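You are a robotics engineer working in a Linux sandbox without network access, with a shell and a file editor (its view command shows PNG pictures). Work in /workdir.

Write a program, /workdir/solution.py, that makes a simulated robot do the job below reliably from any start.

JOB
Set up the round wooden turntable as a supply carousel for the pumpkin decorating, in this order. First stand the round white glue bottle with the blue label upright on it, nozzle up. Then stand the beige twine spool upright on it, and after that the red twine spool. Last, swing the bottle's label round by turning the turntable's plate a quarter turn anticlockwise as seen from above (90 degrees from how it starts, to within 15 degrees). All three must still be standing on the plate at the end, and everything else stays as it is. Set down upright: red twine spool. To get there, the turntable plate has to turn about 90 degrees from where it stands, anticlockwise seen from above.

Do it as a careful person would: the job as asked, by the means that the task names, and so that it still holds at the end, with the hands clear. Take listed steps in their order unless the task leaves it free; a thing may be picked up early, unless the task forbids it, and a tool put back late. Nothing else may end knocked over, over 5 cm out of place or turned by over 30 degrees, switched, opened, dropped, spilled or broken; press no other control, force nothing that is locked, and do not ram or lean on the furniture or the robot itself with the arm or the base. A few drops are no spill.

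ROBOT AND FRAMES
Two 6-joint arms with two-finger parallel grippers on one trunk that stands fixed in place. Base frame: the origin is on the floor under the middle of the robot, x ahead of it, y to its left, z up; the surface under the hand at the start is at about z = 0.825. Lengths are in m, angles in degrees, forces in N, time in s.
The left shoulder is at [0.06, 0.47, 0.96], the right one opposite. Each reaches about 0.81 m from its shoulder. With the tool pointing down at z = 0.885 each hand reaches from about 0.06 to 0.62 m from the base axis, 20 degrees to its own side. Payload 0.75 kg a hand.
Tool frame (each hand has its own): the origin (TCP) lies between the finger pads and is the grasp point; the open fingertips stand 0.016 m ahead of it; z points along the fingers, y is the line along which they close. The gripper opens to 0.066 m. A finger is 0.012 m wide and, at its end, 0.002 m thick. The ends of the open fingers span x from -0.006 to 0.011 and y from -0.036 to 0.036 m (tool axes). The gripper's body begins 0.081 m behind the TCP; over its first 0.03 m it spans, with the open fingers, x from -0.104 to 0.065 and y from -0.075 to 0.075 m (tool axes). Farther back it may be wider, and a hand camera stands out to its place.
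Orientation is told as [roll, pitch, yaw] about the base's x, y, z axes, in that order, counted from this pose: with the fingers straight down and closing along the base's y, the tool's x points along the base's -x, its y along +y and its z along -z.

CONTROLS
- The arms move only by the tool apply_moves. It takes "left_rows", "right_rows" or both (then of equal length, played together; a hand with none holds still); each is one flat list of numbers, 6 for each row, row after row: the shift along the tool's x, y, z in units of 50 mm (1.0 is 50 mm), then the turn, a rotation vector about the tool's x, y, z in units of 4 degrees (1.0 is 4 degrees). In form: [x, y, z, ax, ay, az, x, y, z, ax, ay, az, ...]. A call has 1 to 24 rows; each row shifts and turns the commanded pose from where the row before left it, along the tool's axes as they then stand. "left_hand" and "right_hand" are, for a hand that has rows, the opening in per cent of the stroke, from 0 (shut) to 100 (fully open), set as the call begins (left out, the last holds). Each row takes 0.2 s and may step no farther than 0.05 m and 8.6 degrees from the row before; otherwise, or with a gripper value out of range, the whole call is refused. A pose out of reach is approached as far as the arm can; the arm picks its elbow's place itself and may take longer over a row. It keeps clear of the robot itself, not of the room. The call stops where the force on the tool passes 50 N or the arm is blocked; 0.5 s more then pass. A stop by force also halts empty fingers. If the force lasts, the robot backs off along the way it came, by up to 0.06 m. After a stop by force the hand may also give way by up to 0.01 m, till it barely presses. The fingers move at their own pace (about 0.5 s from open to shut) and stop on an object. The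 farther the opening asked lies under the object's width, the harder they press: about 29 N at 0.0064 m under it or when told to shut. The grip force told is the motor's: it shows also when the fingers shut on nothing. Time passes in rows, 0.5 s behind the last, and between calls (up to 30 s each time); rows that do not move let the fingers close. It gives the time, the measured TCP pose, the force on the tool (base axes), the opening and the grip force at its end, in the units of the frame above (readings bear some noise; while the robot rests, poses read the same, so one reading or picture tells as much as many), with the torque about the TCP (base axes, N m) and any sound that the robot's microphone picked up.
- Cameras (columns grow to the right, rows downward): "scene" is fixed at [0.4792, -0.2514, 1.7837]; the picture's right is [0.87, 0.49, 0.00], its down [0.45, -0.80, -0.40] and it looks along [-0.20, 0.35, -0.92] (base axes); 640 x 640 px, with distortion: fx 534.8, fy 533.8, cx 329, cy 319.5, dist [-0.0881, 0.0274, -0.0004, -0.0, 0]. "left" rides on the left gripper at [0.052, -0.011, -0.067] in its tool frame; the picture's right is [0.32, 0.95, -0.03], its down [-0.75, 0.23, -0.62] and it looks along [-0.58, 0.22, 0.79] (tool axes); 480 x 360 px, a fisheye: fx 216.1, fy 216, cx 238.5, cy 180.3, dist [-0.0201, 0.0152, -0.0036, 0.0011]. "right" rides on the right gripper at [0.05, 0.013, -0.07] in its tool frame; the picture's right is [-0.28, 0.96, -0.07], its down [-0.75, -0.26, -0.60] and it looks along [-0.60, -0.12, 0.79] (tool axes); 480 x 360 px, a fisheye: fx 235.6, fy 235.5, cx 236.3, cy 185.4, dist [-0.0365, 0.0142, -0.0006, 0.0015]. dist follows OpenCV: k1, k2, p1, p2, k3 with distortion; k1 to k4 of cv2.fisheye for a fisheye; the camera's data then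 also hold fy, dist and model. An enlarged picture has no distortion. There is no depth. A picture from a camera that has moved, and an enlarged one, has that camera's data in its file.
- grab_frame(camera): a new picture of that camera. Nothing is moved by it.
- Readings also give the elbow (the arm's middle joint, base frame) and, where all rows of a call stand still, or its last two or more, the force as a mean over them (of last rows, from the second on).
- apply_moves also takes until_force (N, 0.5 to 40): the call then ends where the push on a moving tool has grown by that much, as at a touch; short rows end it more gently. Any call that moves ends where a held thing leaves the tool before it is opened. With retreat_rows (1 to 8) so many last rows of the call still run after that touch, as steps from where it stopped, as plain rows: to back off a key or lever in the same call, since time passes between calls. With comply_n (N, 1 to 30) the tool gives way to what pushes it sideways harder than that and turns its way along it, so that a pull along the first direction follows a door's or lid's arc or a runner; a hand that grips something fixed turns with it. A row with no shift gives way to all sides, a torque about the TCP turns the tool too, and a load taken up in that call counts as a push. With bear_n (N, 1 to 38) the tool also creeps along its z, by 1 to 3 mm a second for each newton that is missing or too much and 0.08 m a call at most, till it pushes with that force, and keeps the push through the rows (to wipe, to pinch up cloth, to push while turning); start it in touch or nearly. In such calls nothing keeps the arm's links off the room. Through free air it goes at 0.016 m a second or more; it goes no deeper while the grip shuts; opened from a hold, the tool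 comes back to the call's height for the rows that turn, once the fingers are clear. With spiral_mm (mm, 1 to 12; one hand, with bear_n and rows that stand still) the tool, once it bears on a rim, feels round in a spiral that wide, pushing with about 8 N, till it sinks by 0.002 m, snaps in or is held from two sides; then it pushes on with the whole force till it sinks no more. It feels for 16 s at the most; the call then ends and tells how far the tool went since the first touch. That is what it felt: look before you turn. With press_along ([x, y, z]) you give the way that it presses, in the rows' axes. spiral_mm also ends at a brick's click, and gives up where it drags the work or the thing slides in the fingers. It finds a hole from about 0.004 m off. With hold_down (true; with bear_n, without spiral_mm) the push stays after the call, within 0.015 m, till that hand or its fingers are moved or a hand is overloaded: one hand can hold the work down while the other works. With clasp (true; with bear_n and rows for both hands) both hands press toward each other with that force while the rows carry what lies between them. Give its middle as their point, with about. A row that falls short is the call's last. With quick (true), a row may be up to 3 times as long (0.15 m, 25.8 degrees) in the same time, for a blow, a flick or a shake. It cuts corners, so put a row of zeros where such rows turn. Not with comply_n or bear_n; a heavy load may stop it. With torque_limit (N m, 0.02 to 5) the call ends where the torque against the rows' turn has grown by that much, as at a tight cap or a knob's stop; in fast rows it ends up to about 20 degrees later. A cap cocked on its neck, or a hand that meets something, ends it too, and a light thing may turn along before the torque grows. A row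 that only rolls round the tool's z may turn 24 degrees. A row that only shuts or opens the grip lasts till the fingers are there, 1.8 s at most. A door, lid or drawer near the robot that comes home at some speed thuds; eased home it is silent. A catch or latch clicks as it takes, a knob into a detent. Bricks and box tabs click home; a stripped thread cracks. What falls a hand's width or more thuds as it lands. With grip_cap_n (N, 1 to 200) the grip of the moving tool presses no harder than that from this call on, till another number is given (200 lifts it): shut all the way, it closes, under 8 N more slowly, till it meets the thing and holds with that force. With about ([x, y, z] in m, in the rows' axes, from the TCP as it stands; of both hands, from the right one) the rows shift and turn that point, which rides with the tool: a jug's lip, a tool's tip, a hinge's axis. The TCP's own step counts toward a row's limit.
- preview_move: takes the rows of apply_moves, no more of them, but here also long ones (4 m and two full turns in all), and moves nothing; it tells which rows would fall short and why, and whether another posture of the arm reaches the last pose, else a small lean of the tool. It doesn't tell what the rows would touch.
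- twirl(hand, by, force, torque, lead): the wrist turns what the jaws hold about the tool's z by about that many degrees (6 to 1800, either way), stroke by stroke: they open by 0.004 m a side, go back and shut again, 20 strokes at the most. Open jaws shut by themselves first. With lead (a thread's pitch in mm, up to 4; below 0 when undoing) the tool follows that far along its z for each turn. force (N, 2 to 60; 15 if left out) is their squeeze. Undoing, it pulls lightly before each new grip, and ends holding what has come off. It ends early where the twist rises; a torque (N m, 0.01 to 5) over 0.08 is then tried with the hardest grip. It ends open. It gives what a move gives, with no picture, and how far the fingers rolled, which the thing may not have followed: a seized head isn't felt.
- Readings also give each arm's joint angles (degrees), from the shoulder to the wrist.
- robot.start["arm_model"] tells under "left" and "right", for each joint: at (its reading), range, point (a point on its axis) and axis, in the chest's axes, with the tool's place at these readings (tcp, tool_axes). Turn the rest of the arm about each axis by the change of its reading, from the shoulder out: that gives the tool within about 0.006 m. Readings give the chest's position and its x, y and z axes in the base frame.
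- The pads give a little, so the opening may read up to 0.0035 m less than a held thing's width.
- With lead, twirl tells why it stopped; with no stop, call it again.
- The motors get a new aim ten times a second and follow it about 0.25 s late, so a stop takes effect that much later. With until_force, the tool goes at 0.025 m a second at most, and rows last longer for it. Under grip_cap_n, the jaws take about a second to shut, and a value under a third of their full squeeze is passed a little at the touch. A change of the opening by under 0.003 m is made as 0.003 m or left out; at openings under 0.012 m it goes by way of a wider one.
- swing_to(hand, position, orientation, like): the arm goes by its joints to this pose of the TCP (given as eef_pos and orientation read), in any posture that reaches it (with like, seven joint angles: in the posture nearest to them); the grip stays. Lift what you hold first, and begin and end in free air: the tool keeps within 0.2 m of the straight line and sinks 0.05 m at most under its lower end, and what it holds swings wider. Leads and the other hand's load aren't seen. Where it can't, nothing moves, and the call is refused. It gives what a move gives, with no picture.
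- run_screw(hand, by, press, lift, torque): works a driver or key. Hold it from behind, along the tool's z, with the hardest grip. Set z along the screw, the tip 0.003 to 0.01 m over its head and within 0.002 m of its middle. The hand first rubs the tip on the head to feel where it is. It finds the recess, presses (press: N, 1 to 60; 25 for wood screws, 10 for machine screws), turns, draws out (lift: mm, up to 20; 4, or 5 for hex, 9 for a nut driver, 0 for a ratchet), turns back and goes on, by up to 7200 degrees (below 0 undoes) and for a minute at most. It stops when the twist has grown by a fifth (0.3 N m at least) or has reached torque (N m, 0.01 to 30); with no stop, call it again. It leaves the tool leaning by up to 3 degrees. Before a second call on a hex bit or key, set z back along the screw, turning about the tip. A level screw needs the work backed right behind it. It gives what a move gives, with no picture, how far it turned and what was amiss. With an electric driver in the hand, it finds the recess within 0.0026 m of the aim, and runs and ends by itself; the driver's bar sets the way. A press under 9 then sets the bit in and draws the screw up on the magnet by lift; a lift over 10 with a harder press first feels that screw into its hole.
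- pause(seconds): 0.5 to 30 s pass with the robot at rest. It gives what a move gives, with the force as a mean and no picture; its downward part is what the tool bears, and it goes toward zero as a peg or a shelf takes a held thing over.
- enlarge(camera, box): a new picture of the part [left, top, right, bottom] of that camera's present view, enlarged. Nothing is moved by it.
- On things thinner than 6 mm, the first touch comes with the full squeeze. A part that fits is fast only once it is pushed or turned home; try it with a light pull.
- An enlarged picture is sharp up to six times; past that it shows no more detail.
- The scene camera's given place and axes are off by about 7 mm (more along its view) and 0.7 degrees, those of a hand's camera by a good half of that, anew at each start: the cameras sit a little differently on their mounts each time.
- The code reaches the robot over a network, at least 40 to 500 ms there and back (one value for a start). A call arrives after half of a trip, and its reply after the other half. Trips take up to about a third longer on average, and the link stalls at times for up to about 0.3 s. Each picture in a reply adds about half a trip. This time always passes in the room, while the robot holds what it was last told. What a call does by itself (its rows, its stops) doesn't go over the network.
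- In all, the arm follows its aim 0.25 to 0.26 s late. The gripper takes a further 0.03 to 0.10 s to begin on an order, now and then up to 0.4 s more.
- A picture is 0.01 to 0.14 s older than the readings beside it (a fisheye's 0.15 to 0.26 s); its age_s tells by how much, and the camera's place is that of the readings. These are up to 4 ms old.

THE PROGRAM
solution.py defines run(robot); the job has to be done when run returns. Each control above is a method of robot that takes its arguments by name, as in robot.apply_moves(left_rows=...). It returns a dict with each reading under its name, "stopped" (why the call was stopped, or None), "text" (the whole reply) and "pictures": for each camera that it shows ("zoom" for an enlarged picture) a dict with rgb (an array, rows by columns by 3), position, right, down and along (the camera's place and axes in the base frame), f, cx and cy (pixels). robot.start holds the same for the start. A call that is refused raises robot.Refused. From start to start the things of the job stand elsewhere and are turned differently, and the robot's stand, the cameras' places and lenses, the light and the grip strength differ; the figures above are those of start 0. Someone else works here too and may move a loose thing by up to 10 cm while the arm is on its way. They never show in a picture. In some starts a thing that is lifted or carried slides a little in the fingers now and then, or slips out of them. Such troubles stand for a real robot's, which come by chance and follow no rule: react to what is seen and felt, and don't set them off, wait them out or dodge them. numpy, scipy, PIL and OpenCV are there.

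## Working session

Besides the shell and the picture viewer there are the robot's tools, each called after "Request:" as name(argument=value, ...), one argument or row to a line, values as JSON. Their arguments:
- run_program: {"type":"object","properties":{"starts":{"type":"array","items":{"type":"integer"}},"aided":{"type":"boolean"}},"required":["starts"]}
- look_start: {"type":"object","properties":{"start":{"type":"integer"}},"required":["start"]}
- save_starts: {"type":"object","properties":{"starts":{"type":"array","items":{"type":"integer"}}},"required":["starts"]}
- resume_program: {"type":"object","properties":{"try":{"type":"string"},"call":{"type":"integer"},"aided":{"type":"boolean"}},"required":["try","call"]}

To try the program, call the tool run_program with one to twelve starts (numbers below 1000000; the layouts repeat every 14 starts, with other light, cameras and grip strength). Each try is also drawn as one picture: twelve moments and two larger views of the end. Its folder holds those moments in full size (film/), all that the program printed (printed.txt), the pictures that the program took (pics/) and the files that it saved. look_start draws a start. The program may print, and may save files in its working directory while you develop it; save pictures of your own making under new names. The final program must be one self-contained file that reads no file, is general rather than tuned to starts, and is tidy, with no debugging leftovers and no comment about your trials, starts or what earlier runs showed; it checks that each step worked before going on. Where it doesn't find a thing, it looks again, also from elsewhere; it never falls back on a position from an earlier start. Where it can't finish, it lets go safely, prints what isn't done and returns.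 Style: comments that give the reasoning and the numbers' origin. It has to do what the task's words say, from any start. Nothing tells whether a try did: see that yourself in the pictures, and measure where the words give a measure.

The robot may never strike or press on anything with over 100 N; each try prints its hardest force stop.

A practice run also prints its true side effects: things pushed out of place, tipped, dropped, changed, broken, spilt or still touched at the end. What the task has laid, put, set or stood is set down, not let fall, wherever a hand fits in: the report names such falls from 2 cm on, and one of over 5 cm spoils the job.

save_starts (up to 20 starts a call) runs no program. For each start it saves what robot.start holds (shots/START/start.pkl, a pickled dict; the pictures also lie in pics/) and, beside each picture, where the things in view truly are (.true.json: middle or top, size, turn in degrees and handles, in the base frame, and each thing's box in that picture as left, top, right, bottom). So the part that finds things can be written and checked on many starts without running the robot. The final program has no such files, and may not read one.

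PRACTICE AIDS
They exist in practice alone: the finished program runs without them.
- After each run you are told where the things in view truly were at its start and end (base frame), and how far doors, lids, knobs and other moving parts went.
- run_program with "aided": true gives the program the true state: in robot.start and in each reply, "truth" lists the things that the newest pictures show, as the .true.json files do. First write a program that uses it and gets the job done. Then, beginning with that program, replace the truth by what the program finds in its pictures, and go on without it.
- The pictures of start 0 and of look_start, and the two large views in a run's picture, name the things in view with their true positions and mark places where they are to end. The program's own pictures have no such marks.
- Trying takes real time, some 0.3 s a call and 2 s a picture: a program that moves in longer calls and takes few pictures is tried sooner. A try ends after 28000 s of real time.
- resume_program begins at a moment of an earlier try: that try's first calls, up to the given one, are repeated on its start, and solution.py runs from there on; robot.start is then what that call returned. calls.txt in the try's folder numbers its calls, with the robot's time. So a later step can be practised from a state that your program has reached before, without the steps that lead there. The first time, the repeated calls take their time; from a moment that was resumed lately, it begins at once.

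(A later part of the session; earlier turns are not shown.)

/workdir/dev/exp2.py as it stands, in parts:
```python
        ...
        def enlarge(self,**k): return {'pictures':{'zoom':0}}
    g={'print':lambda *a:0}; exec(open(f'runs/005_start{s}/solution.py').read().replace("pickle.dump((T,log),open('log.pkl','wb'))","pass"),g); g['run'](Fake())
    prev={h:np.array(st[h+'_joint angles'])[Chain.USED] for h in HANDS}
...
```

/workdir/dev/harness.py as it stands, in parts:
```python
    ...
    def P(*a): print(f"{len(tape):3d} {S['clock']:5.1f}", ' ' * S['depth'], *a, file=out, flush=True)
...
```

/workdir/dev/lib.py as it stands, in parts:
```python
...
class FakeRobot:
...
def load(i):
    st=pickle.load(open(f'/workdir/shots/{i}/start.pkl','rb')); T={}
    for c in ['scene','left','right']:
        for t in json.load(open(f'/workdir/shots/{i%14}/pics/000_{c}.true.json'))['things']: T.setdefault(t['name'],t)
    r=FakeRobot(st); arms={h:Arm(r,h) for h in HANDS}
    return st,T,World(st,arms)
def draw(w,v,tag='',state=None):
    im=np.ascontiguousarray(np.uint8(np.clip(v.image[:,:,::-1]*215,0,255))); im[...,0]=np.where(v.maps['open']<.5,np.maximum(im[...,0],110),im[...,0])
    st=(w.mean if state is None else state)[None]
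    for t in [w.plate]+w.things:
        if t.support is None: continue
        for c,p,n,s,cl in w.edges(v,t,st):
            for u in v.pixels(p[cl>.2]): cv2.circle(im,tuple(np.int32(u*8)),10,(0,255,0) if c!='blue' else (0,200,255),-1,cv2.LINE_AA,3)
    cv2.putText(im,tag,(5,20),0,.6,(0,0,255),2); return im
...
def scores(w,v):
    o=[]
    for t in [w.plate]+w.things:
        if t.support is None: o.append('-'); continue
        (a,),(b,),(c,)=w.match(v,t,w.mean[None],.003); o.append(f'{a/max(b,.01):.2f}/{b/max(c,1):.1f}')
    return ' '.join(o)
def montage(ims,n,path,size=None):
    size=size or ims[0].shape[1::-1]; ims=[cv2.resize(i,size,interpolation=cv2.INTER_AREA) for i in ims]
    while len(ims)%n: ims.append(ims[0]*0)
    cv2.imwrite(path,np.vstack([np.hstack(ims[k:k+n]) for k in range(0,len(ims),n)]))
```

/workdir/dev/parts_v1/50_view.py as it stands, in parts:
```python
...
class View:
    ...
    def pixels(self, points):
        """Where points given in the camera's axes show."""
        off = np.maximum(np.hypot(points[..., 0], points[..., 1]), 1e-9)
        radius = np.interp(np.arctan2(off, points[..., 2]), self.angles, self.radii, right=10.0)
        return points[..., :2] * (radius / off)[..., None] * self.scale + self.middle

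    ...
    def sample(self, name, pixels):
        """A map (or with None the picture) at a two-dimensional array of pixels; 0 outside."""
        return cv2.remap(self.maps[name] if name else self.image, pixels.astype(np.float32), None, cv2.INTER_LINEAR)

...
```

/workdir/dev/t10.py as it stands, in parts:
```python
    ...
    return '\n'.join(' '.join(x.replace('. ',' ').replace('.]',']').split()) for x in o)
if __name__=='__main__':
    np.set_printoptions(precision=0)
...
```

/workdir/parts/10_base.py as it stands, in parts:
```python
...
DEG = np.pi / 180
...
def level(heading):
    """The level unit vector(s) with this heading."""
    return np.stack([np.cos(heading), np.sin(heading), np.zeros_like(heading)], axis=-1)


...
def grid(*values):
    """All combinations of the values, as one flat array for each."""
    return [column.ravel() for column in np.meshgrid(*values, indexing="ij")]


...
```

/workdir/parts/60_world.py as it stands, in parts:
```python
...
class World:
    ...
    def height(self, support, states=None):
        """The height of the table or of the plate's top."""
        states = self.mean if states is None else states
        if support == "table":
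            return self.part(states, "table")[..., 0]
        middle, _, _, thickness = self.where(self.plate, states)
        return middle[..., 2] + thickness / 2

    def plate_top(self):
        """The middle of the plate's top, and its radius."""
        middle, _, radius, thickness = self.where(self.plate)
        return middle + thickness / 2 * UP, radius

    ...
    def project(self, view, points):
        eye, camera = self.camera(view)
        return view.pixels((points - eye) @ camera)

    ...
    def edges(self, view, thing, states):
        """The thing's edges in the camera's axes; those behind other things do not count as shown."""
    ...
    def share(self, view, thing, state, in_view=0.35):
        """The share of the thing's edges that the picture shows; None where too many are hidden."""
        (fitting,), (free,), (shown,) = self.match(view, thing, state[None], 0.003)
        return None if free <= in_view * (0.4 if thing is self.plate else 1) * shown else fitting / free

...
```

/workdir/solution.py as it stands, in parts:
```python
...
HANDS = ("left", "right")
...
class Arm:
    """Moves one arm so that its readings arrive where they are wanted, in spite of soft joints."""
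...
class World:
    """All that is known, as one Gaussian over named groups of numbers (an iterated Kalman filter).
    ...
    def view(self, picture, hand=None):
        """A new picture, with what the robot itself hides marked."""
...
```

```bash
cd /workdir && ls runs/009_start0 && cut -c1-260 runs/009_start0/log.txt
```

```text
calls.txt
film
film.png
log.txt
pics
printed.txt
solution.py
tape.pkl
  1   4.2   swing left q[-25.  -22.  104.5  -0.   97.5  -0. ] d[-1.  -0.4 -0.1  0.9  0.1 -0.5] 
  3  10.2   swing right q[-25.  -22.1 104.5   0.   97.5  -0. ] d[-1.7 -0.2  0.3  1.3 -0.3 -1.6] 
  5  11.0   update scene [- - - -]  
  5  11.0   find scene True [0.99 - - -] tur:te[ -8.8  29.7 -32.5] 
  5  11.0   find scene True [0.99 0.79 - -] glu:tLe[ -3.7  37.  -22.4] 
  5  11.0   find scene True [0.99 0.79 0.89 -] bei:te[ -5.6  18.5 -15.9] 
  5  11.0   find scene True [0.99 0.79 0.86 1.00] red:te[  2.3  28.7 -16.7] 
  5  11.0  overview missing [] turned 0.0 true 0.0 
  5  11.0  pick_up glue bottle
  6  16.3   swing left q[33.9  8.1 80.  -0.  91.9  0. ] d[ 0.2  0.  -0.3  0.2 -0.   0.3] 
  8  17.4   update left [0.91 0.69 0.80 0.99] tur:te[-3.7 16.5 -2.4] glu:tLe[-3.4 17.9 -2.4] bei:te[-2.2 12.9 -2.4] red:te[-1.5 16.2 -3.3] 
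  8  17.4   grip cost 0.30 left off[5.2 0.2 2. ] z[ -9.9  -3.  -56.4] 
  9  20.4   swing left q[21.9 23.6 79.4  9.6 82.7 25.7] d[ 0.1 -0.6  0.2 -0.1 -0.3 -0.3] 
 11  21.4   update left [1.00 0.83 - 1.00] tur:te[-0.8 15.2  5.4] glu:tLe[-1.6 14.5  5.9] red:te[-1.4 12.3  4.8] 
 12  23.1   line left [460.4 285.3 911.8] d[-0.4  0.6 -1.3] F[ 2.9 -0.6  5.7] q[22.7 26.5 82.5  9.5 77.9 25.6] 
 14  24.2   update left [0.98 0.87 - 0.98] tur:te[-0.8 15.2  5.4] glu:tLe[-1.9 14.6  5.7] red:te[-1.6 12.3  4.8] 
 15  26.1   line left [460.3 282.8 856.7] d[-1.2  0.  -1.4] F[ 2.8 -1.2  5.8] q[22.8 30.3 87.4 10.2 68.5 24.8] 
 17  27.2   update left [- 0.75 - 1.00] glu:tLe[-2.5 14.8  3.8] red:te[-1.  12.8  3. ] 
 18  29.0   set_fingers left 0 width 0.0462 
 19  31.5   line left [458.2 283.5 974.3] d[-0.5 -0.2 -3.7] F[  1.5  -0.8 -10.2] q[22.8 23.2 76.   9.9 87.2 26.9] 
 19  31.5  put_down glue bottle
 21  32.5   update left [1.00 0.74 - -] tur:te[-0.7 15.3  3.9] glu:le[-2.4 15.2  4.2] tilt90.0/90 in[   3.4    0.1    2.2    0.2 -100.3] 
 21  32.5   spot cost 0.06 off[88.7  0.   0. ] axis[0. 0. 1.] 
 23  41.9   swing left q[ 47.1  13.3 118.2  11.  -33.1  -1.7] d[ 0.1  0.5  0.1  0.3  0.3 -0.2] 
 24  41.9   update scene [0.99 0.13 0.89 1.00] tur:te[-0.7 15.4  3.9] bei:te[ 0.6 13.6  3.9] red:te[-1.  12.9  3.4] 
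 26  43.4   update left [- 0.70 - -] glu:le[ 1.9 14.7  4.8] tilt0.8/2 in[   3.4   -0.     2.3    0.2 -100.6] 
 27  44.8   line left [445.9  83.4 971.2] d[ 1.4 -0.7  3.1] F[ 1.6 -1.9  5.5] q[ 47.3  17.6 119.1  10.9 -38.   -1.2] 
 33  49.5   lower_to_touch [449.5  83.5 957. ] F[ 3.6 -3.5  8.5] foot 1.8 true [0.868, 1.029] [0.359, 0.067, 0.868] 
 35  50.5   update left [- 0.57 - 0.93] glu:le[-3.6 11.4  5.1] tilt2.2/1 in[   4.    -0.1    1.5   -0.1 -100.5] red:te[-3.6 10.1  7.2] 
 36  52.3   set_fingers left 100 width 0.066 
 37  53.9   line left [393.2 127.4 975. ] d[2.7 1.4 4.2] F[ 9.6 -8.1 -8.9] q[ 48.1   8.8 134.5  12.  -46.6  -0.7] 
 39  62.9   swing left q[-24.  -22.  104.9   2.5  95.3   4.2] d[ 0.1 -0.1 -0.2  0.2  0.1  0.1] 
 40  62.9   update scene [0.96 0.34 0.93 1.00] tur:te[-0.1  9.6  7.7] bei:te[ 2.3 10.3  7.8] red:te[-3.6  9.   7.1] 
 40  62.9   find scene False [0.96 0.34 0.93 1.00] glu:pe[-3.2 14.2  6.6] 
 41  62.9   update scene [0.99 0.33 0.89 1.00] tur:te[-0.3 10.   7.8] bei:te[ 2.1 10.4  7.9] red:te[-3.9  9.1  7.2] 
 41  62.9   find scene False [0.99 0.33 0.89 1.00] glu:pe[-3.2 14.2  6.6] 
 42  68.6   swing left q[45.6  6.6 67.   2.5 85.2  3.4] d[ 0.  -0.2  0.3 -0.1 -0.   0.1] 
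 44  69.7   update left [0.69 0.41 0.85 1.00] tur:te[-0.8 10.6  7.3] bei:te[ 1.5 10.7  6.7] red:te[-3.6 10.   6.7] 
 44  69.7   find left False [0.69 0.41 0.85 1.00] glu:pe[-3.2 14.2  6.3] 
 45  73.1   swing left q[ 26.  -10.4  95.2   2.8  93.6   3.7] d[-0.2  0.1  0.3 -0.1  0.3 -0.1] 
 47  74.1   update left [0.99 - 0.95 0.99] tur:te[-0.9  9.7  7.9] bei:te[1.7 9.9 7.1] red:te[-3.9 10.8  7.1] 
 47  74.1   find left False [0.99 - 0.95 0.99] glu:pe[-3.2 14.2  6.7] 
 48  77.8   swing left q[ 73.3 -18.8 102.8   3.   94.8   3.3] d[-0.1 -0.1 -0.  -0.1  0.1 -0. ] 
 50  78.9   update left [0.70 - 0.28 0.88] tur:te[-1.5  9.6  7.9] red:te[-4.7 10.9  7.1] 
 50  78.9   find left False [0.70 - 0.28 0.88] glu:pe[-3.2 14.2  6.7] 
 52  86.5   swing left q[-24.4 -21.5 104.3   3.   96.1   3.8] d[ 0.3 -0.1  0.   0.1 -0.1 -0.2] 
 54  93.3   swing right q[79.1  8.3 72.6  0.  99.1  0. ] d[-0.1 -0.2  0.   0.3  0.1 -0.2] 
 56  94.3   update right [-0.02 - 0.06 -]  
 56  94.3   find right False [-0.02 - 0.06 -] glu:pe[-3.2 14.2  6.7] 
 57  97.3   swing right q[44.9  6.4 75.1  0.  98.5  0. ] d[ 0.2 -0.1  0.2  0.  -0.1 -0.3] 
 59  98.4   update right [0.89 - 0.90 0.81] tur:te[-1.4  6.   5.9] bei:te[0.7 5.7 5.6] red:te[-3.6  8.   5.5] 
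 59  98.4   find right False [0.89 - 0.90 0.81] glu:pe[-3.2 14.2  5.1] 
 60 101.1   swing right q[38.  27.6 49.7  3.1 81.  -2.2] d[-0.   0.1 -0.2 -0.3  0.2 -0. ] 
 62 102.1   update right [1.00 0.59 - -] tur:te[-2.2  8.3  4.7] glu:pe[-4.8  5.5  3.8] 
 62 102.1  overview missing [] turned 1.4 true 0.7 (4.9s)
 62 102.1  pick_up beige spool
 63 104.8   swing right q[ 54.6  23.4  49.9   2.8 105.3  -2.3] d[ 0.2 -0.   0.2  0.1 -0.3 -0. ] 
 65 105.8   update right [0.70 0.50 0.99 0.76] tur:te[-2.6  7.9  5. ] bei:te[-1.2  7.7  4.7] red:te[-4.2  9.5  4.9] 
 65 105.8   grip cost 0.17 right off[-0.5 -0.7 16.7] z[ 14.7  19.3 -51.9] 
 66 111.1   swing right q[ 50.5  -7.8 117.    3.6  44.1  -3.7] d[-0.2  0.2 -0.5 -0.1 -0.   0. ] 
 68 112.1   update right [0.86 0.65 0.90 0.94] tur:te[-2.7  7.3  4.8] glu:pe[-4.5  4.7  4.9] bei:te[-0.8  8.8  4.4] red:te[-4.   9.2  4.8] 
 69 114.2   line right [ 315.6 -146.4  942.9] d[-0.9  0.1 -0.2] F[0.8 2.8 7.4] q[ 50.2  -1.7 119.5   4.4  35.1  -5. ] 
 71 115.2   update right [0.89 0.73 0.96 0.89] tur:te[-3.1  7.2  4.4] glu:pe[-4.5  4.6  4.7] bei:te[-0.6  8.4  4.1] red:te[-4.2  9.   4.5] 
 72 117.3   line right [ 329.9 -128.3  892.8] d[-0.1  0.2  0.6] F[-9.4 -9.8  2. ] q[ 50.3   7.2 119.2   4.9  25.9  -5.7] 
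 74 118.4   update right [0.78 0.78 0.91 -] tur:te[-3.2  7.1  4.4] glu:pe[-4.6  4.6  4.7] bei:te[-1.   8.6  4.3] 
 75 120.3   set_fingers right 0 width 0.0436 
 76 122.1   line right [ 329.1 -126.5  971.5] d[-1.2 -0.6 -1.4] F[ 0.6  0.3 -9.6] q[ 50.6   0.3 111.2   3.9  41.3  -4.2] 
 76 122.1  put_down beige spool
 78 123.2   update right [1.00 - 0.92 -] tur:te[-3.3  7.1  4.4] bei:re[-0.9  7.7  4.9] tilt0.9/1 in[   6.1   -0.3   14.8    0.4 -154.1] 
 78 123.2   spot cost 0.01 off[-44.7 -77.3   0. ] axis[0. 0. 1.] 
 79 125.6   swing right q[60.2 15.9 87.2  4.9 48.9 -6.2] d[ 0.1  0.3  0.2 -0.5 -0.4  0.2] 
 80 125.6   update scene [1.00 0.33 - 1.00] tur:te[-3.4  7.1  4.4] red:te[-4.5  8.8  4.5] 
 82 127.2   update right [0.99 - 0.78 -] tur:te[-3.4  6.9  4.2] bei:re[-2.5  6.5  4.6] tilt0.9/0 in[   6.6   -0.4   14.8    0.4 -154.8] 
 83 128.7   line right [310.5  -3.6 951. ] d[-0.7 -0.5  0.4] F[0.  3.3 6. ] q[60.3 18.1 90.5  5.  44.  -6.5] 
 88 132.6   lower_to_touch [311.2  -2.7 935.7] F[ 3.   2.7 11.1] foot 0.8 true [0.868, 0.963] [0.359, 0.067, 0.868] 
 90 133.7   update right [0.36 - 0.10 -]  
 90 133.7   update right [0.36 - 0.10 -]  
 91 135.7   set_fingers right 100 width 0.066 
 92 137.5   line right [ 296.8  -30.7 1003.8] d[ 0.7 -0.4  2.3] F[-0.5 -0.2 -8.1] q[59.9  9.9 91.6  5.1 51.  -7. ] 
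 94 143.7   swing right q[-27.1 -22.9 105.8   2.8  95.1  -3.2] d[ 0.2  0.2 -0.3 -0.   0.2 -0.2] 
 95 143.7   update scene [0.98 0.32 0.66 1.00] tur:te[-3.4  6.8  4.1] bei:pe[-3.9  5.6  3.6] red:te[-4.6  8.2  4.2] 
 95 143.7   find scene False [0.98 0.32 0.66 1.00] glu:pe[-4.9  4.6  4.4] 
 96 143.7   update scene [1.00 0.33 0.61 1.00] tur:te[-3.6  7.2  4. ] bei:pe[-3.9  5.4  3.6] red:te[-4.9  8.1  4.1] 
 96 143.7   find scene False [1.00 0.33 0.61 1.00] glu:pe[-4.9  4.6  4.3] 
 97 149.4   swing left q[45.9  8.1 65.4  2.9 84.9  3.2] d[ 0.   0.4 -0.7  0.   0.1  0. ] 
 99 150.5   update left [0.57 0.39 0.72 1.00] tur:te[-3.6  7.2  3.5] bei:pe[-4.   5.7  2.9] red:te[-4.9  8.   3.7] 
 99 150.5   find left False [0.57 0.39 0.72 1.00] glu:pe[-4.9  4.7  3.8] 
100 154.2   swing left q[ 26.1 -10.6  95.8   3.1  93.1   3.1] d[-0.3 -0.1  0.3  0.  -0.2 -0.3] 
102 155.3   update left [1.00 - 0.85 0.99] tur:te[-3.9  6.9  3.3] bei:pe[-4.1  5.5  2.7] red:te[-5.1  8.4  3.5] 
102 155.3   find left False [1.00 - 0.85 0.99] glu:pe[-5.1  4.6  3.6] 
103 159.0   swing left q[ 73.6 -18.4 103.2   2.8  93.8   3.3] d[ 0.3  0.  -0.1 -0.1  0.3  0.2] 
105 160.1   update left [0.58 - 0.63 0.87] tur:te[-3.9  6.9  3.4] bei:pe[-4.3  5.6  2.6] red:te[-5.2  8.6  3.6] 
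105 160.1   find left False [0.58 - 0.63 0.87] glu:pe[-5.2  4.6  3.7] 
107 167.8   swing left q[-24.4 -21.9 104.5   3.   96.    4. ] d[ 0.2  0.2 -0.3 -0.1  0.1 -0.1] 
109 174.7   swing right q[78.6  6.  76.6  2.8 95.4 -1.8] d[-0.2  0.4 -0.3 -0.   0.1 -0.2] 
111 175.7   update right [0.94 - - -] tur:te[-4.3  7.2  4.2] 
111 175.7   find right False [0.94 - - -] glu:pe[-5.6  4.7  4.4] 
112 178.6   swing right q[43.8  4.6 78.5  3.  95.2 -2.7] d[-0.1 -0.5  0.6 -0.2 -0.  -0.1] 
114 179.7   update right [0.92 - - 0.86] tur:te[-4.3  7.2  4.2] red:te[-5.3  8.3  4.5] 
114 179.7   find right False [0.92 - - 0.86] glu:pe[-5.6  4.7  4.5] 
115 182.3   swing right q[38.1 26.8 52.5  2.8 78.8 -2.4] d[-0.1 -0.6  0.6 -0.1  0.2 -0.1] 
117 183.4   update right [1.00 0.55 - -] tur:te[-4.3  7.3  4.4] glu:pe[-6.   3.5  4.7] 
117 183.4  overview missing [] turned 1.2 true 0.6 (4.9s)
117 183.4  pick_up red spool
118 188.2   swing right q[-27.  -22.8 105.7   2.6  95.1  -3. ] d[ 0.2  0.3 -0.5 -0.1 -0.3 -0.1] 
119 191.9   swing left q[30.  21.2 56.8  3.  90.5  3.3] d[-0.  -0.3  0.3 -0.1 -0.2  0.2] 
121 192.9   update left [0.74 0.62 - 1.00] tur:te[-4.5  7.1  4.1] glu:pe[-6.5  4.9  4.3] red:te[-5.7  8.   4.5] 
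121 192.9   grip cost 0.08 left off[-0.9  0.4 16.6] z[ 26.2 -11.7 -49.6] 
122 196.8   swing left q[18.9 24.4 77.2  6.3 46.9 -3.3] d[-0.4  0.1 -0.1  0.2  0.4 -0.4] 
124 197.9   update left [- - - 1.00] red:te[-6.2  8.3  4.5] 
126 200.1   line left [611.7 264.9 940.7] d[ 1.4 -0.4  0.1] F[-19.9   8.2  -2.6] q[19.5 30.6 74.1  5.1 43.6 -1.9] 
128 201.2   update left [- - - 1.00] red:te[-6.9  8.7  4.5] 
129 203.0   line left [636.2 254.1 893.1] d[-1.2  1.4 -0.8] F[-18.4   7.    1.6] q[19.6 38.5 69.8  5.1 40.2 -2. ] 
131 204.1   update left [- - - 1.00] red:te[-6.8  8.3  4.6] 
132 205.7   set_fingers left 0 width 0.0419 
133 207.7   line left [636.6 254.6 973.5] d[0.5 0.1 2.2] F[ 0.9  0.1 -8.7] q[19.6 34.5 61.   4.8 52.  -1.7] 
133 207.7  put_down red spool
135 208.7   update left [- - - 1.00] red:le[-6.4  8.4  4.5] tilt1.0/1 in[   5.1    0.2   15.5   -0.2 -148.4] 
135 208.7   spot cost 0.01 off[-44.7  77.4   0. ] axis[0. 0. 1.] 
136 213.9   swing left q[ 52.1  -6.6 118.5   0.8  34.9   6.8] d[-0.1  0.2  0.6 -0.3 -0.2  0.2] 
137 213.9   update scene [0.99 0.32 0.48 0.99] tur:te[-4.6  7.3  4.1] 
139 215.6   update left [0.11 - -0.04 1.00] red:le[-6.5  8.4  3.2] tilt1.1/1 in[   5.     0.2   15.8   -0.1 -147.9] 
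140 217.2   line left [306.9 154.7 950.6] d[ 1.5 -1.1  2.6] F[1.4 0.6 6.4] q[ 52.2  -3.9 122.3  -0.3  27.9   7.7] 
146 222.1   lower_to_touch [309.5 151.8 935.6] F[ 0.2 -2.  14.4] foot 1.2 true [0.868, 0.965] [0.359, 0.067, 0.868] 
148 223.2   update left [0.01 - -0.04 1.00] red:le[-6.7  8.8  3.1] tilt0.6/3 in[   5.2    0.3   15.8    0.  -147.2] 
149 225.1   set_fingers left 100 width 0.066 
150 226.8   line left [284.8 181.4 999.7] d[ 1.2 -1.   0.4] F[ 2.4  0.5 -9.3] q[ 52.9 -14.3 123.4  -0.9  36.9   8.2] 
151 232.3   swing left q[-24.5 -22.1 104.8   3.   95.6   3.9] d[ 0.  -0.  -0.4 -0.1  0.2 -0.1] 
152 232.3   update scene [0.97 0.30 0.70 1.00] tur:te[-4.8  7.1  4. ] bei:pe[-4.7  6.1  3.1] red:pe[-5.4  5.9  3.5] 
152 232.3   find scene False [0.97 0.30 0.70 1.00] glu:pe[-6.9  5.7  4.2] 
153 232.3   update scene [1.00 0.31 0.57 1.00] tur:te[-4.9  7.4  4. ] bei:pe[-4.8  6.1  3.1] red:pe[-5.5  6.   3.5] 
153 232.3   find scene False [1.00 0.31 0.57 1.00] glu:pe[-6.9  5.7  4.2] 
154 238.1   swing left q[45.9  7.4 66.3  2.8 84.6  3.1] d[-0.2 -0.1 -0.1  0.1 -0.  -0.1] 
156 239.1   update left [0.50 0.36 0.70 -] bei:pe[-4.8  6.2  3. ] 
156 239.1   find left False [0.50 0.36 0.70 -] glu:pe[-6.9  5.7  4.1] 
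157 242.8   swing left q[ 26.5 -10.6  95.9   3.   93.1   3.4] d[ 0.1  0.1  0.1 -0.1 -0.1 -0.1] 
159 243.8   update left [0.98 - 0.79 1.00] tur:te[-4.8  7.4  3.8] bei:pe[-4.8  6.2  2.9] red:pe[-5.6  6.4  2.9] 
159 243.8   find left False [0.98 - 0.79 1.00] glu:pe[-6.8  5.7  4. ] 
160 247.6   swing left q[ 73.5 -18.6 103.5   2.8  93.6   2.7] d[ 0.  -0.4  0.3  0.1  0.3 -0.1] 
162 248.7   update left [0.47 - 0.67 -] bei:pe[-4.8  6.1  2.9] 
162 248.7   find left False [0.47 - 0.67 -] glu:pe[-6.9  5.7  4. ] 
164 256.3   swing left q[-24.4 -22.1 104.8   3.1  95.6   4. ] d[ 0.1  0.3  0.  -0.1 -0.2 -0.2] 
166 263.1   swing right q[78.4  6.3 76.4  3.  95.5 -1.9] d[ 0.2  0.2 -0.3 -0.1  0.3 -0.2] 
168 264.2   update right [0.24 - - 0.95] red:pe[-5.8  6.4  3. ] 
168 264.2   find right False [0.24 - - 0.95] glu:pe[-7.   5.6  4.1] 
169 267.2   swing right q[43.7  4.1 79.2  3.  94.8 -2.7] d[-0.2 -0.3  0.2 -0.  -0.1 -0.4] 
171 268.3   update right [0.91 - - -] tur:te[-4.9  7.4  4.1] 
171 268.3   find right False [0.91 - - -] glu:pe[-7.   5.6  4.3] 
172 270.9   swing right q[38.  26.9 52.4  3.  78.9 -2.5] d[-0.  -0.   0.  -0.1  0.2 -0.2] 
174 271.9   update right [1.00 0.55 - -] tur:te[-4.9  7.4  4.2] glu:pe[-6.9  4.6  4.4] 
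174 271.9  overview missing [] turned 1.3 true 0.6 (5.1s)
174 271.9  turn_plate 88.664
174 271.9   stroke cost 0.06 right bearing 160 z[  6.3  18.5 -53.8] by 89 
175 275.7   swing right q[73.9 39.1 52.8  1.3 66.3  2.2] d[ 0.1  0.1  0.6  0.2 -0.4 -0.1] 
177 276.8   update right [0.02 0.81 - 0.99] glu:pe[-6.9  5.2  4. ] red:pe[-5.7  6.5  3.2] 
178 279.0   set_fingers right 0 width 0.0 
180 281.2   line right [220.7 117.1 902.8] d[-0.4  0.6 -1.4] F[-0.3  0.2  3.7] q[74.1 40.7 60.6  1.5 56.4  1.8] 
184 284.3   lower_to_touch [220.4 119.9 890.8] F[2.2 7.5 9.9] foot  
191 295.6   line right [303.3 -57.9 958.4] d[ 0.9 -0.3 -1.8] F[-0.2 -0.7 -9.4] q[ 56.1  11.6  97.6   9.5  48.6 -19.8] 
192 297.2   set_fingers right 100 width 0.0657 
193 302.2   swing right q[-27.3 -22.8 105.4   3.1  95.6  -3.8] d[ 0.7  0.3 -0.8 -0.3 -0.2  0.2] 
194 302.2   update scene [0.98 0.23 0.60 1.00] tur:te[-4.7  7.1  3.7] bei:pe[-4.2  6.4  3.1] red:pe[-3.9  6.   3.3] 
194 302.2   find scene False [0.98 0.23 0.60 1.00] glu:pe[-8.7  5.3  3.7] 
195 302.2   update scene [0.99 0.21 0.55 1.00] tur:te[-4.8  7.4  3.7] bei:pe[-4.3  6.4  3.1] red:pe[-4.   6.   3.2] 
195 302.2   find scene False [0.99 0.21 0.55 1.00] glu:pe[-8.7  5.3  3.7] 
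196 308.1   swing left q[45.7 -2.  73.4  2.9 96.8  3.2] d[-0.1 -0.3  0.5 -0.   0.1 -0.1] 
198 309.2   update left [0.69 0.60 0.76 1.00] tur:te[-5.   7.4  3.5] glu:pe[-5.5  7.   3.6] bei:pe[-4.5  6.4  2.9] red:pe[-4.2  6.   3. ] 
198 309.2  overview missing [] turned 85.9 true 85.1 (2.0s)
199 314.3  swing left q[-24.4 -22.2 104.8   2.9  95.6   3.9] d[ 0.  -0.2  0.1  0.  -0.5 -0.2] 
```

View /workdir/runs/009_start0/film.png

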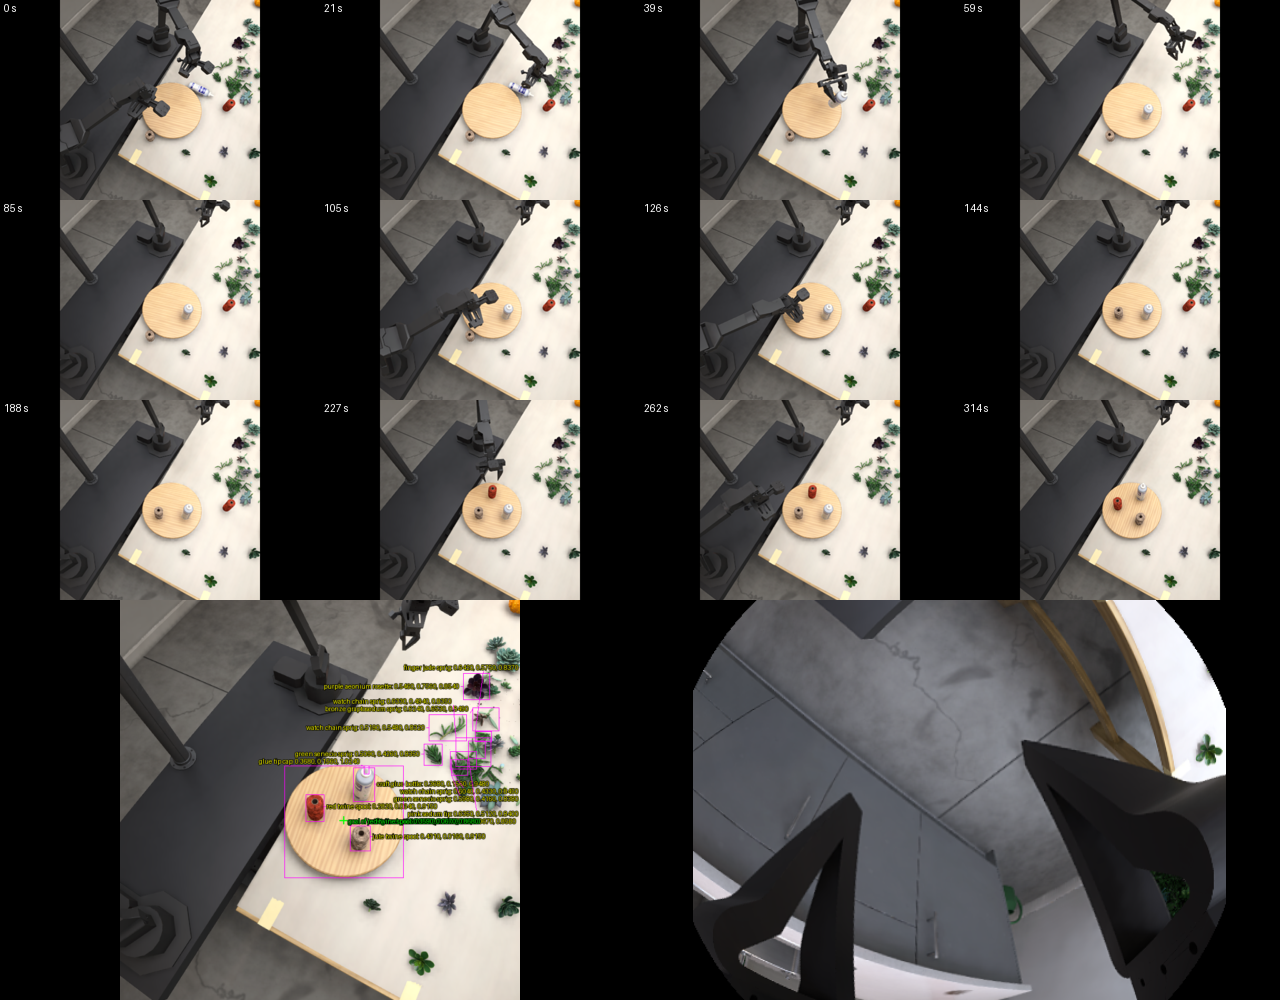

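```bash
cd /workdir && cat > dev/replay.py <<'EOF'
"""replay a run's tape through its own solution.py; snapshots of the estimate at each picture -> snaps.pkl"""
import sys,os,pickle,tempfile,copy,numpy as np
def replay(d):
    d=os.path.abspath(d); out=d+'/snaps.pkl'
    if os.path.exists('/workdir/v/snaps/'+os.path.basename(d)+'.pkl'): return
    start,tape=pickle.load(open(d+'/tape.pkl','rb'))
    class Ref(Exception): pass
    class R:
        Refused=Ref; n=0
        def __getattr__(s,name):
            def f(**k):
                nm,kk,r=tape[R.n]; R.n+=1
                assert nm==name,(R.n,nm,name)
                if isinstance(r,str): raise Ref(r)
                return r
            return f
    R.start=start; snaps={}
    def on_view(w,v,n):
        snaps[n]=dict(n=n,cam=v.camera,mean=w.mean.copy(),cov=w.cov.copy(),sup=[(t.support,t.lying) for t in [w.plate]+w.things],
                      arms={h:(a.joints.copy(),a.width) for h,a in w.arms.items()})
    g={'on_view':on_view}; cwd=os.getcwd(); os.chdir(tempfile.mkdtemp())
    exec(compile(open(d+'/solution.py').read(),'sol','exec'),g)
    try: g['run'](R())
    except Exception as e: print('replay ended',repr(e))
    os.chdir(cwd); os.makedirs('/workdir/v/snaps',exist_ok=True)
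    pickle.dump(list(snaps.values()),open('/workdir/v/snaps/'+os.path.basename(d)+'.pkl','wb'))
if __name__=='__main__':
    for d in sys.argv[1:]: replay(d)
EOF
cat >> dev/lib.py <<'EOF'
def snaps(run,which=None):
    """yield (n, world, view, picture, truth) for a run's pictures, with today's code"""
    d=glob.glob(f'/workdir/runs/{run}')[0]; start,tape=pickle.load(open(d+'/tape.pkl','rb'))
    f=d+'/snaps.pkl' if os.path.exists(d+'/snaps.pkl') else '/workdir/v/snaps/'+os.path.basename(d)+'.pkl'
    for s in pickle.load(open(f,'rb')):
        if which and s['n'] not in which: continue
        r=FakeRobot(start); arms={h:Arm(r,h) for h in HANDS}; w=World(start,arms); w.tips_seen=set(HANDS)
        for h,(q,wd) in s['arms'].items(): arms[h].joints,arms[h].width=q,wd
        for t,(a,b) in zip([w.plate]+w.things,s['sup']): t.support,t.lying=a,b
        w.mean,w.cov=s['mean'].copy(),s['cov'].copy(); w.renew_posture=lambda h:None
        rep=tape[s['n']-1][2]; pic=list(rep['pictures'].values())[0]
        yield s['n'],w,w.view(pic,None if s['cam']=='scene' else s['cam']),pic,{t['name']:t for t in rep.get('truth',[])}
EOF
cat > dev/show.py <<'EOF'
exec(open('/workdir/dev/lib.py').read())
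ims=[]
for n,w,v,pic,T in snaps(sys.argv[1],[int(a) for a in sys.argv[2:]]):
    ims.append(draw(w,v,f'{n} '+scores(w,v)))
montage(ims,min(3,len(ims)),'/workdir/v/show.png',(533,400))
EOF
time python3 dev/replay.py runs/009_start0; python3 dev/show.py 009_start0 40 44 90 139 148 152 177 56 35; ls -la runs/009_start0
```

```text
Done: all three stand on the plate, which is turned by 86 degrees.
total 39348
drwxr-xr-x  4 agent agent     4096 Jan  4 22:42 .
drwxr-xr-x 15 agent agent     4096 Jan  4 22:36 ..
-rw-r--r--  1 agent agent     4290 Jan  1  1970 calls.txt
drwxr-xr-x  2 agent agent     4096 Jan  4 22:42 film
-rw-r--r--  1 agent agent  1096486 Jan  1  1970 film.png
-rw-r--r--  1 agent agent    14859 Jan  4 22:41 log.txt
drwxr-xr-x  2 agent agent     4096 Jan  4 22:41 pics
-rw-r--r--  1 agent agent       67 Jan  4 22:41 printed.txt
-rw-r--r--  1 agent agent    83865 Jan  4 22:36 solution.py
-rw-r--r--  1 agent agent 39061157 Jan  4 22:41 tape.pkl
real	0m36.771s
user	0m47.197s
sys	0m0.391s
```

View /workdir/v/show.png

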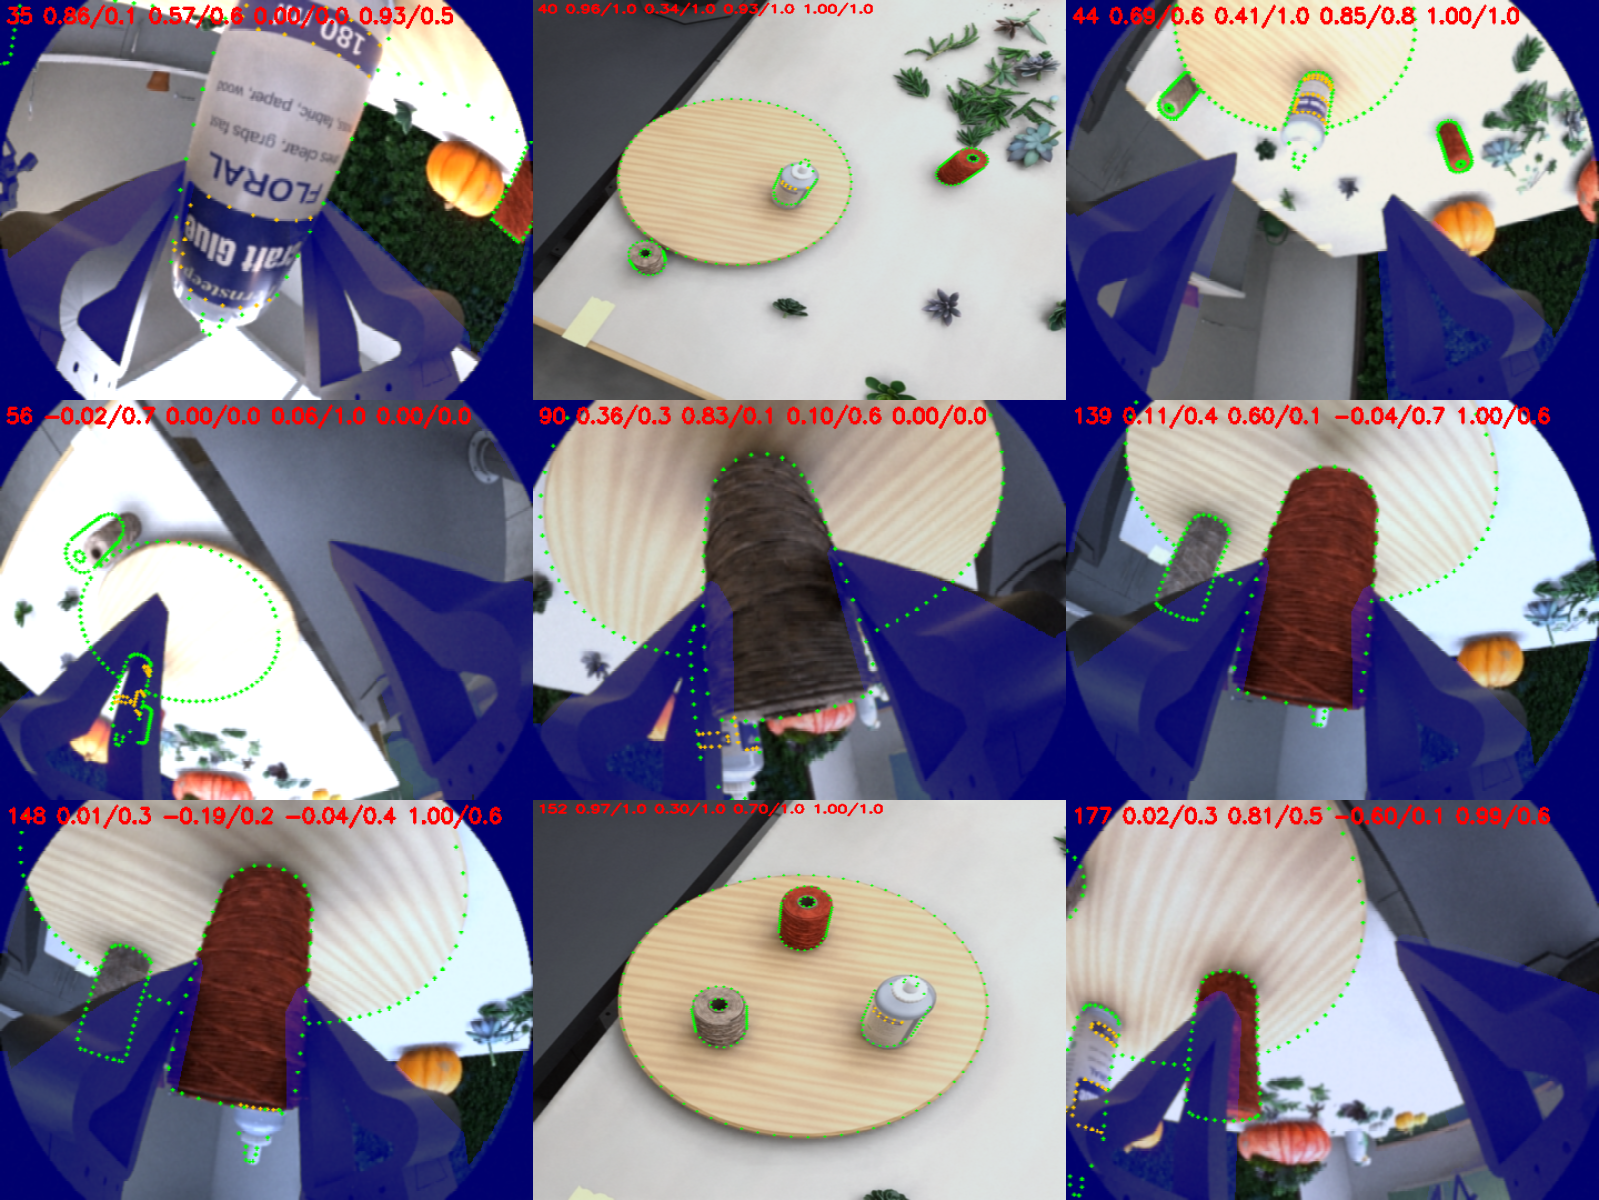

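```bash
cd /workdir && cat > dev/t11.py <<'EOF'
exec(open('/workdir/dev/lib.py').read())
np.set_printoptions(precision=2)
for n,w,v,pic,T in snaps(sys.argv[1]):
    top,R=w.plate_top(); rgb=pic['rgb'].astype(np.float32)
    b,r=grid(np.arange(0,360,3)*DEG,np.linspace(.2,.9,8)); px=w.project(v,top+(r*R)[:,None]*level(b))[None]
    ok=v.sample('open',px)[0]>.99; wood=cv2.remap(rgb,px.astype(np.float32),None,1)[0][ok]
    b,r=grid(np.arange(-100,100,2)*DEG,np.linspace(1.2,1.8,8)); P=top+(r*R)[:,None]*level(b); P[:,2]=w.height('table'); px=w.project(v,P)[None]
    ok=v.sample('open',px)[0]>.99; pap=cv2.remap(rgb,px.astype(np.float32),None,1)[0][ok]
    f=lambda a:(lambda m:f'{m.astype(int)} {m[0]/m[1]:.2f} {m[2]/m[1]:.2f}')(np.median(a[a.sum(1)>=np.median(a.sum(1))],0)) if len(a)>20 else '-'
    m=rgb[v.maps['open']>-1].mean(0); print(n,v.camera,'wood',f(wood),'paper',f(pap),'mean',m.astype(int))
EOF
python3 dev/t11.py 009_start0 | sort -k2,2 -s
```

```text
8 left wood [254 252 215] 1.01 0.85 paper [254 254 254] 1.00 1.00 mean [158 155 148]
11 left wood [254 235 198] 1.08 0.84 paper [239 243 254] 0.98 1.04 mean [161 158 158]
14 left wood [252 229 193] 1.10 0.85 paper [236 241 254] 0.98 1.05 mean [156 154 156]
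17 left wood - paper [229 237 252] 0.97 1.06 mean [140 140 148]
21 left wood [254 234 198] 1.08 0.84 paper [237 242 254] 0.98 1.05 mean [148 145 149]
26 left wood - paper [254 254 253] 1.00 1.00 mean [ 99 100 104]
35 left wood [254 246 206] 1.03 0.84 paper [254 247 208] 1.03 0.84 mean [99 98 99]
44 left wood [254 249 219] 1.02 0.88 paper [254 254 254] 1.00 1.00 mean [125 125 123]
47 left wood [243 217 181] 1.12 0.84 paper [244 251 254] 0.97 1.01 mean [147 144 143]
50 left wood [254 237 203] 1.07 0.86 paper [254 254 254] 1.00 1.00 mean [110 110 111]
99 left wood [254 248 219] 1.02 0.88 paper [254 254 254] 1.00 1.00 mean [125 125 123]
102 left wood [240 216 180] 1.11 0.84 paper [243 250 254] 0.97 1.02 mean [145 143 142]
105 left wood [254 245 211] 1.04 0.86 paper [254 254 254] 1.00 1.00 mean [111 112 113]
121 left wood [254 248 211] 1.02 0.85 paper [254 254 254] 1.00 1.00 mean [142 140 136]
124 left wood - paper [251 254 254] 0.99 1.00 mean [121 120 116]
128 left wood - paper [251 254 254] 0.99 1.00 mean [122 118 115]
131 left wood - paper [251 254 254] 0.99 1.00 mean [113 108 107]
135 left wood - paper [255 255 255] 1.00 1.00 mean [118 112 109]
139 left wood [238 211 176] 1.12 0.83 paper [253 254 254] 1.00 1.00 mean [119 106  98]
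148 left wood [234 208 173] 1.13 0.83 paper [254 253 254] 1.00 1.00 mean [119 105  94]
156 left wood [254 248 217] 1.02 0.87 paper [254 254 254] 1.00 1.00 mean [127 127 125]
159 left wood [253 230 192] 1.10 0.84 paper [254 254 254] 1.00 1.00 mean [155 151 148]
162 left wood [254 241 205] 1.05 0.85 paper [254 254 254] 1.00 1.00 mean [113 113 115]
198 left wood [254 246 217] 1.03 0.88 paper [254 254 254] 1.00 1.00 mean [131 130 128]
56 right wood [254 254 240] 1.00 0.94 paper [254 254 254] 1.00 1.00 mean [128 127 127]
59 right wood [250 243 214] 1.03 0.88 paper [253 254 254] 1.00 1.00 mean [129 127 125]
62 right wood [218 195 162] 1.12 0.83 paper [213 215 222] 0.99 1.03 mean [107 106 102]
65 right wood [232 226 201] 1.02 0.89 paper [235 237 237] 0.99 1.00 mean [129 126 122]
68 right wood [254 249 214] 1.02 0.86 paper [254 254 254] 1.00 1.00 mean [132 129 124]
71 right wood [252 241 206] 1.04 0.86 paper [252 253 253] 1.00 1.00 mean [128 125 120]
74 right wood [253 242 205] 1.04 0.85 paper [238 226 201] 1.05 0.89 mean [111 107 103]
78 right wood [228 220 190] 1.04 0.86 paper [220 223 228] 0.99 1.02 mean [100  98  93]
82 right wood [232 217 184] 1.07 0.85 paper [234 235 236] 1.00 1.00 mean [106 100  92]
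90 right wood [237 220 184] 1.08 0.84 paper [240 238 236] 1.01 0.99 mean [113 104  93]
111 right wood [231 225 196] 1.03 0.87 paper [233 235 234] 0.99 1.00 mean [109 108 107]
114 right wood [249 241 210] 1.03 0.87 paper [252 254 254] 0.99 1.00 mean [128 126 124]
117 right wood [230 206 171] 1.12 0.83 paper [227 229 236] 0.99 1.03 mean [114 112 109]
168 right wood [254 251 218] 1.01 0.87 paper [254 254 254] 1.00 1.00 mean [124 122 121]
171 right wood [244 234 203] 1.04 0.87 paper [248 251 250] 0.99 1.00 mean [126 124 122]
174 right wood [201 178 149] 1.13 0.83 paper [202 204 211] 0.99 1.03 mean [101 100  97]
177 right wood [242 227 195] 1.07 0.86 paper [251 253 252] 0.99 1.00 mean [133 125 116]
5 scene wood [254 217 168] 1.17 0.78 paper [249 234 223] 1.06 0.95 mean [148 139 130]
24 scene wood [239 197 151] 1.21 0.77 paper [245 231 220] 1.06 0.95 mean [143 134 126]
40 scene wood [254 223 174] 1.14 0.78 paper [254 244 230] 1.04 0.94 mean [202 189 173]
41 scene wood [252 213 164] 1.18 0.77 paper [248 234 223] 1.06 0.95 mean [148 138 129]
80 scene wood [251 212 165] 1.18 0.78 paper [249 234 223] 1.06 0.95 mean [145 136 128]
95 scene wood [254 219 170] 1.16 0.78 paper [254 242 229] 1.05 0.94 mean [206 192 176]
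96 scene wood [251 211 163] 1.19 0.78 paper [248 234 223] 1.06 0.95 mean [148 138 129]
137 scene wood [241 199 154] 1.21 0.77 paper [242 229 218] 1.06 0.95 mean [143 134 125]
152 scene wood [254 216 168] 1.17 0.78 paper [254 244 230] 1.04 0.94 mean [206 186 165]
153 scene wood [244 202 156] 1.21 0.77 paper [245 231 220] 1.06 0.95 mean [145 135 126]
194 scene wood [254 217 169] 1.17 0.78 paper [254 244 230] 1.04 0.94 mean [205 185 165]
195 scene wood [245 204 157] 1.20 0.77 paper [246 232 221] 1.06 0.95 mean [146 136 127]
```

```bash
cd /workdir && cat > dev/crop.py <<'EOF'
exec(open('/workdir/dev/lib.py').read())
def crop(w,v,t,size=320,tag=''):
    P=np.vstack([v.pixels(p[s>.2]) for c,p,n,s,cl in w.edges(v,t,w.mean[None])]); P=np.clip(P,0,v.image.shape[1::-1]); c=(P.min(0)+P.max(0))/2; k=size/(np.ptp(P,axis=0).max()*1.3+10)
    M=np.array([[k,0,size/2-k*c[0]],[0,k,size/2-k*c[1]]]); W=lambda a:cv2.warpAffine(a,M,(size,size),flags=cv2.INTER_CUBIC)
    im=np.ascontiguousarray(np.uint8(np.clip(W(v.image)[:,:,::-1]*215,0,255)))
    mp=np.uint8(np.clip(W(np.dstack([v.maps['blue'],v.maps[t.colour],v.maps['wood']])),0,1)*200)
    for c_,p,n,s,cl in w.edges(v,t,w.mean[None]):
        for u in v.pixels(p[cl>.2]):
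            for I in (im,mp): cv2.circle(I,tuple(np.int32((M@[*u,1])*8)),12,(255,0,255) if c_!='blue' else (0,200,255),-1,cv2.LINE_AA,3)
    cv2.putText(im,f'{tag} {w.share(v,t,w.mean) or -9:.2f}',(5,20),0,.6,(0,0,255),2); return im,mp
if __name__=='__main__':
    ims=[]
    for a in sys.argv[2:]:
        run,ns=a.split(':')
        for n,w,v,pic,T in snaps(run,[int(x) for x in ns.split(',')]): ims.append(np.vstack(crop(w,v,([w.plate]+w.things)[int(sys.argv[1])],tag=f'{run[9:]}:{n}')))
    montage(ims,min(5,len(ims)),'/workdir/v/show.png')
EOF
python3 dev/crop.py 1 009_start0:44,62,152,153,194
```

```text
(no output)
```

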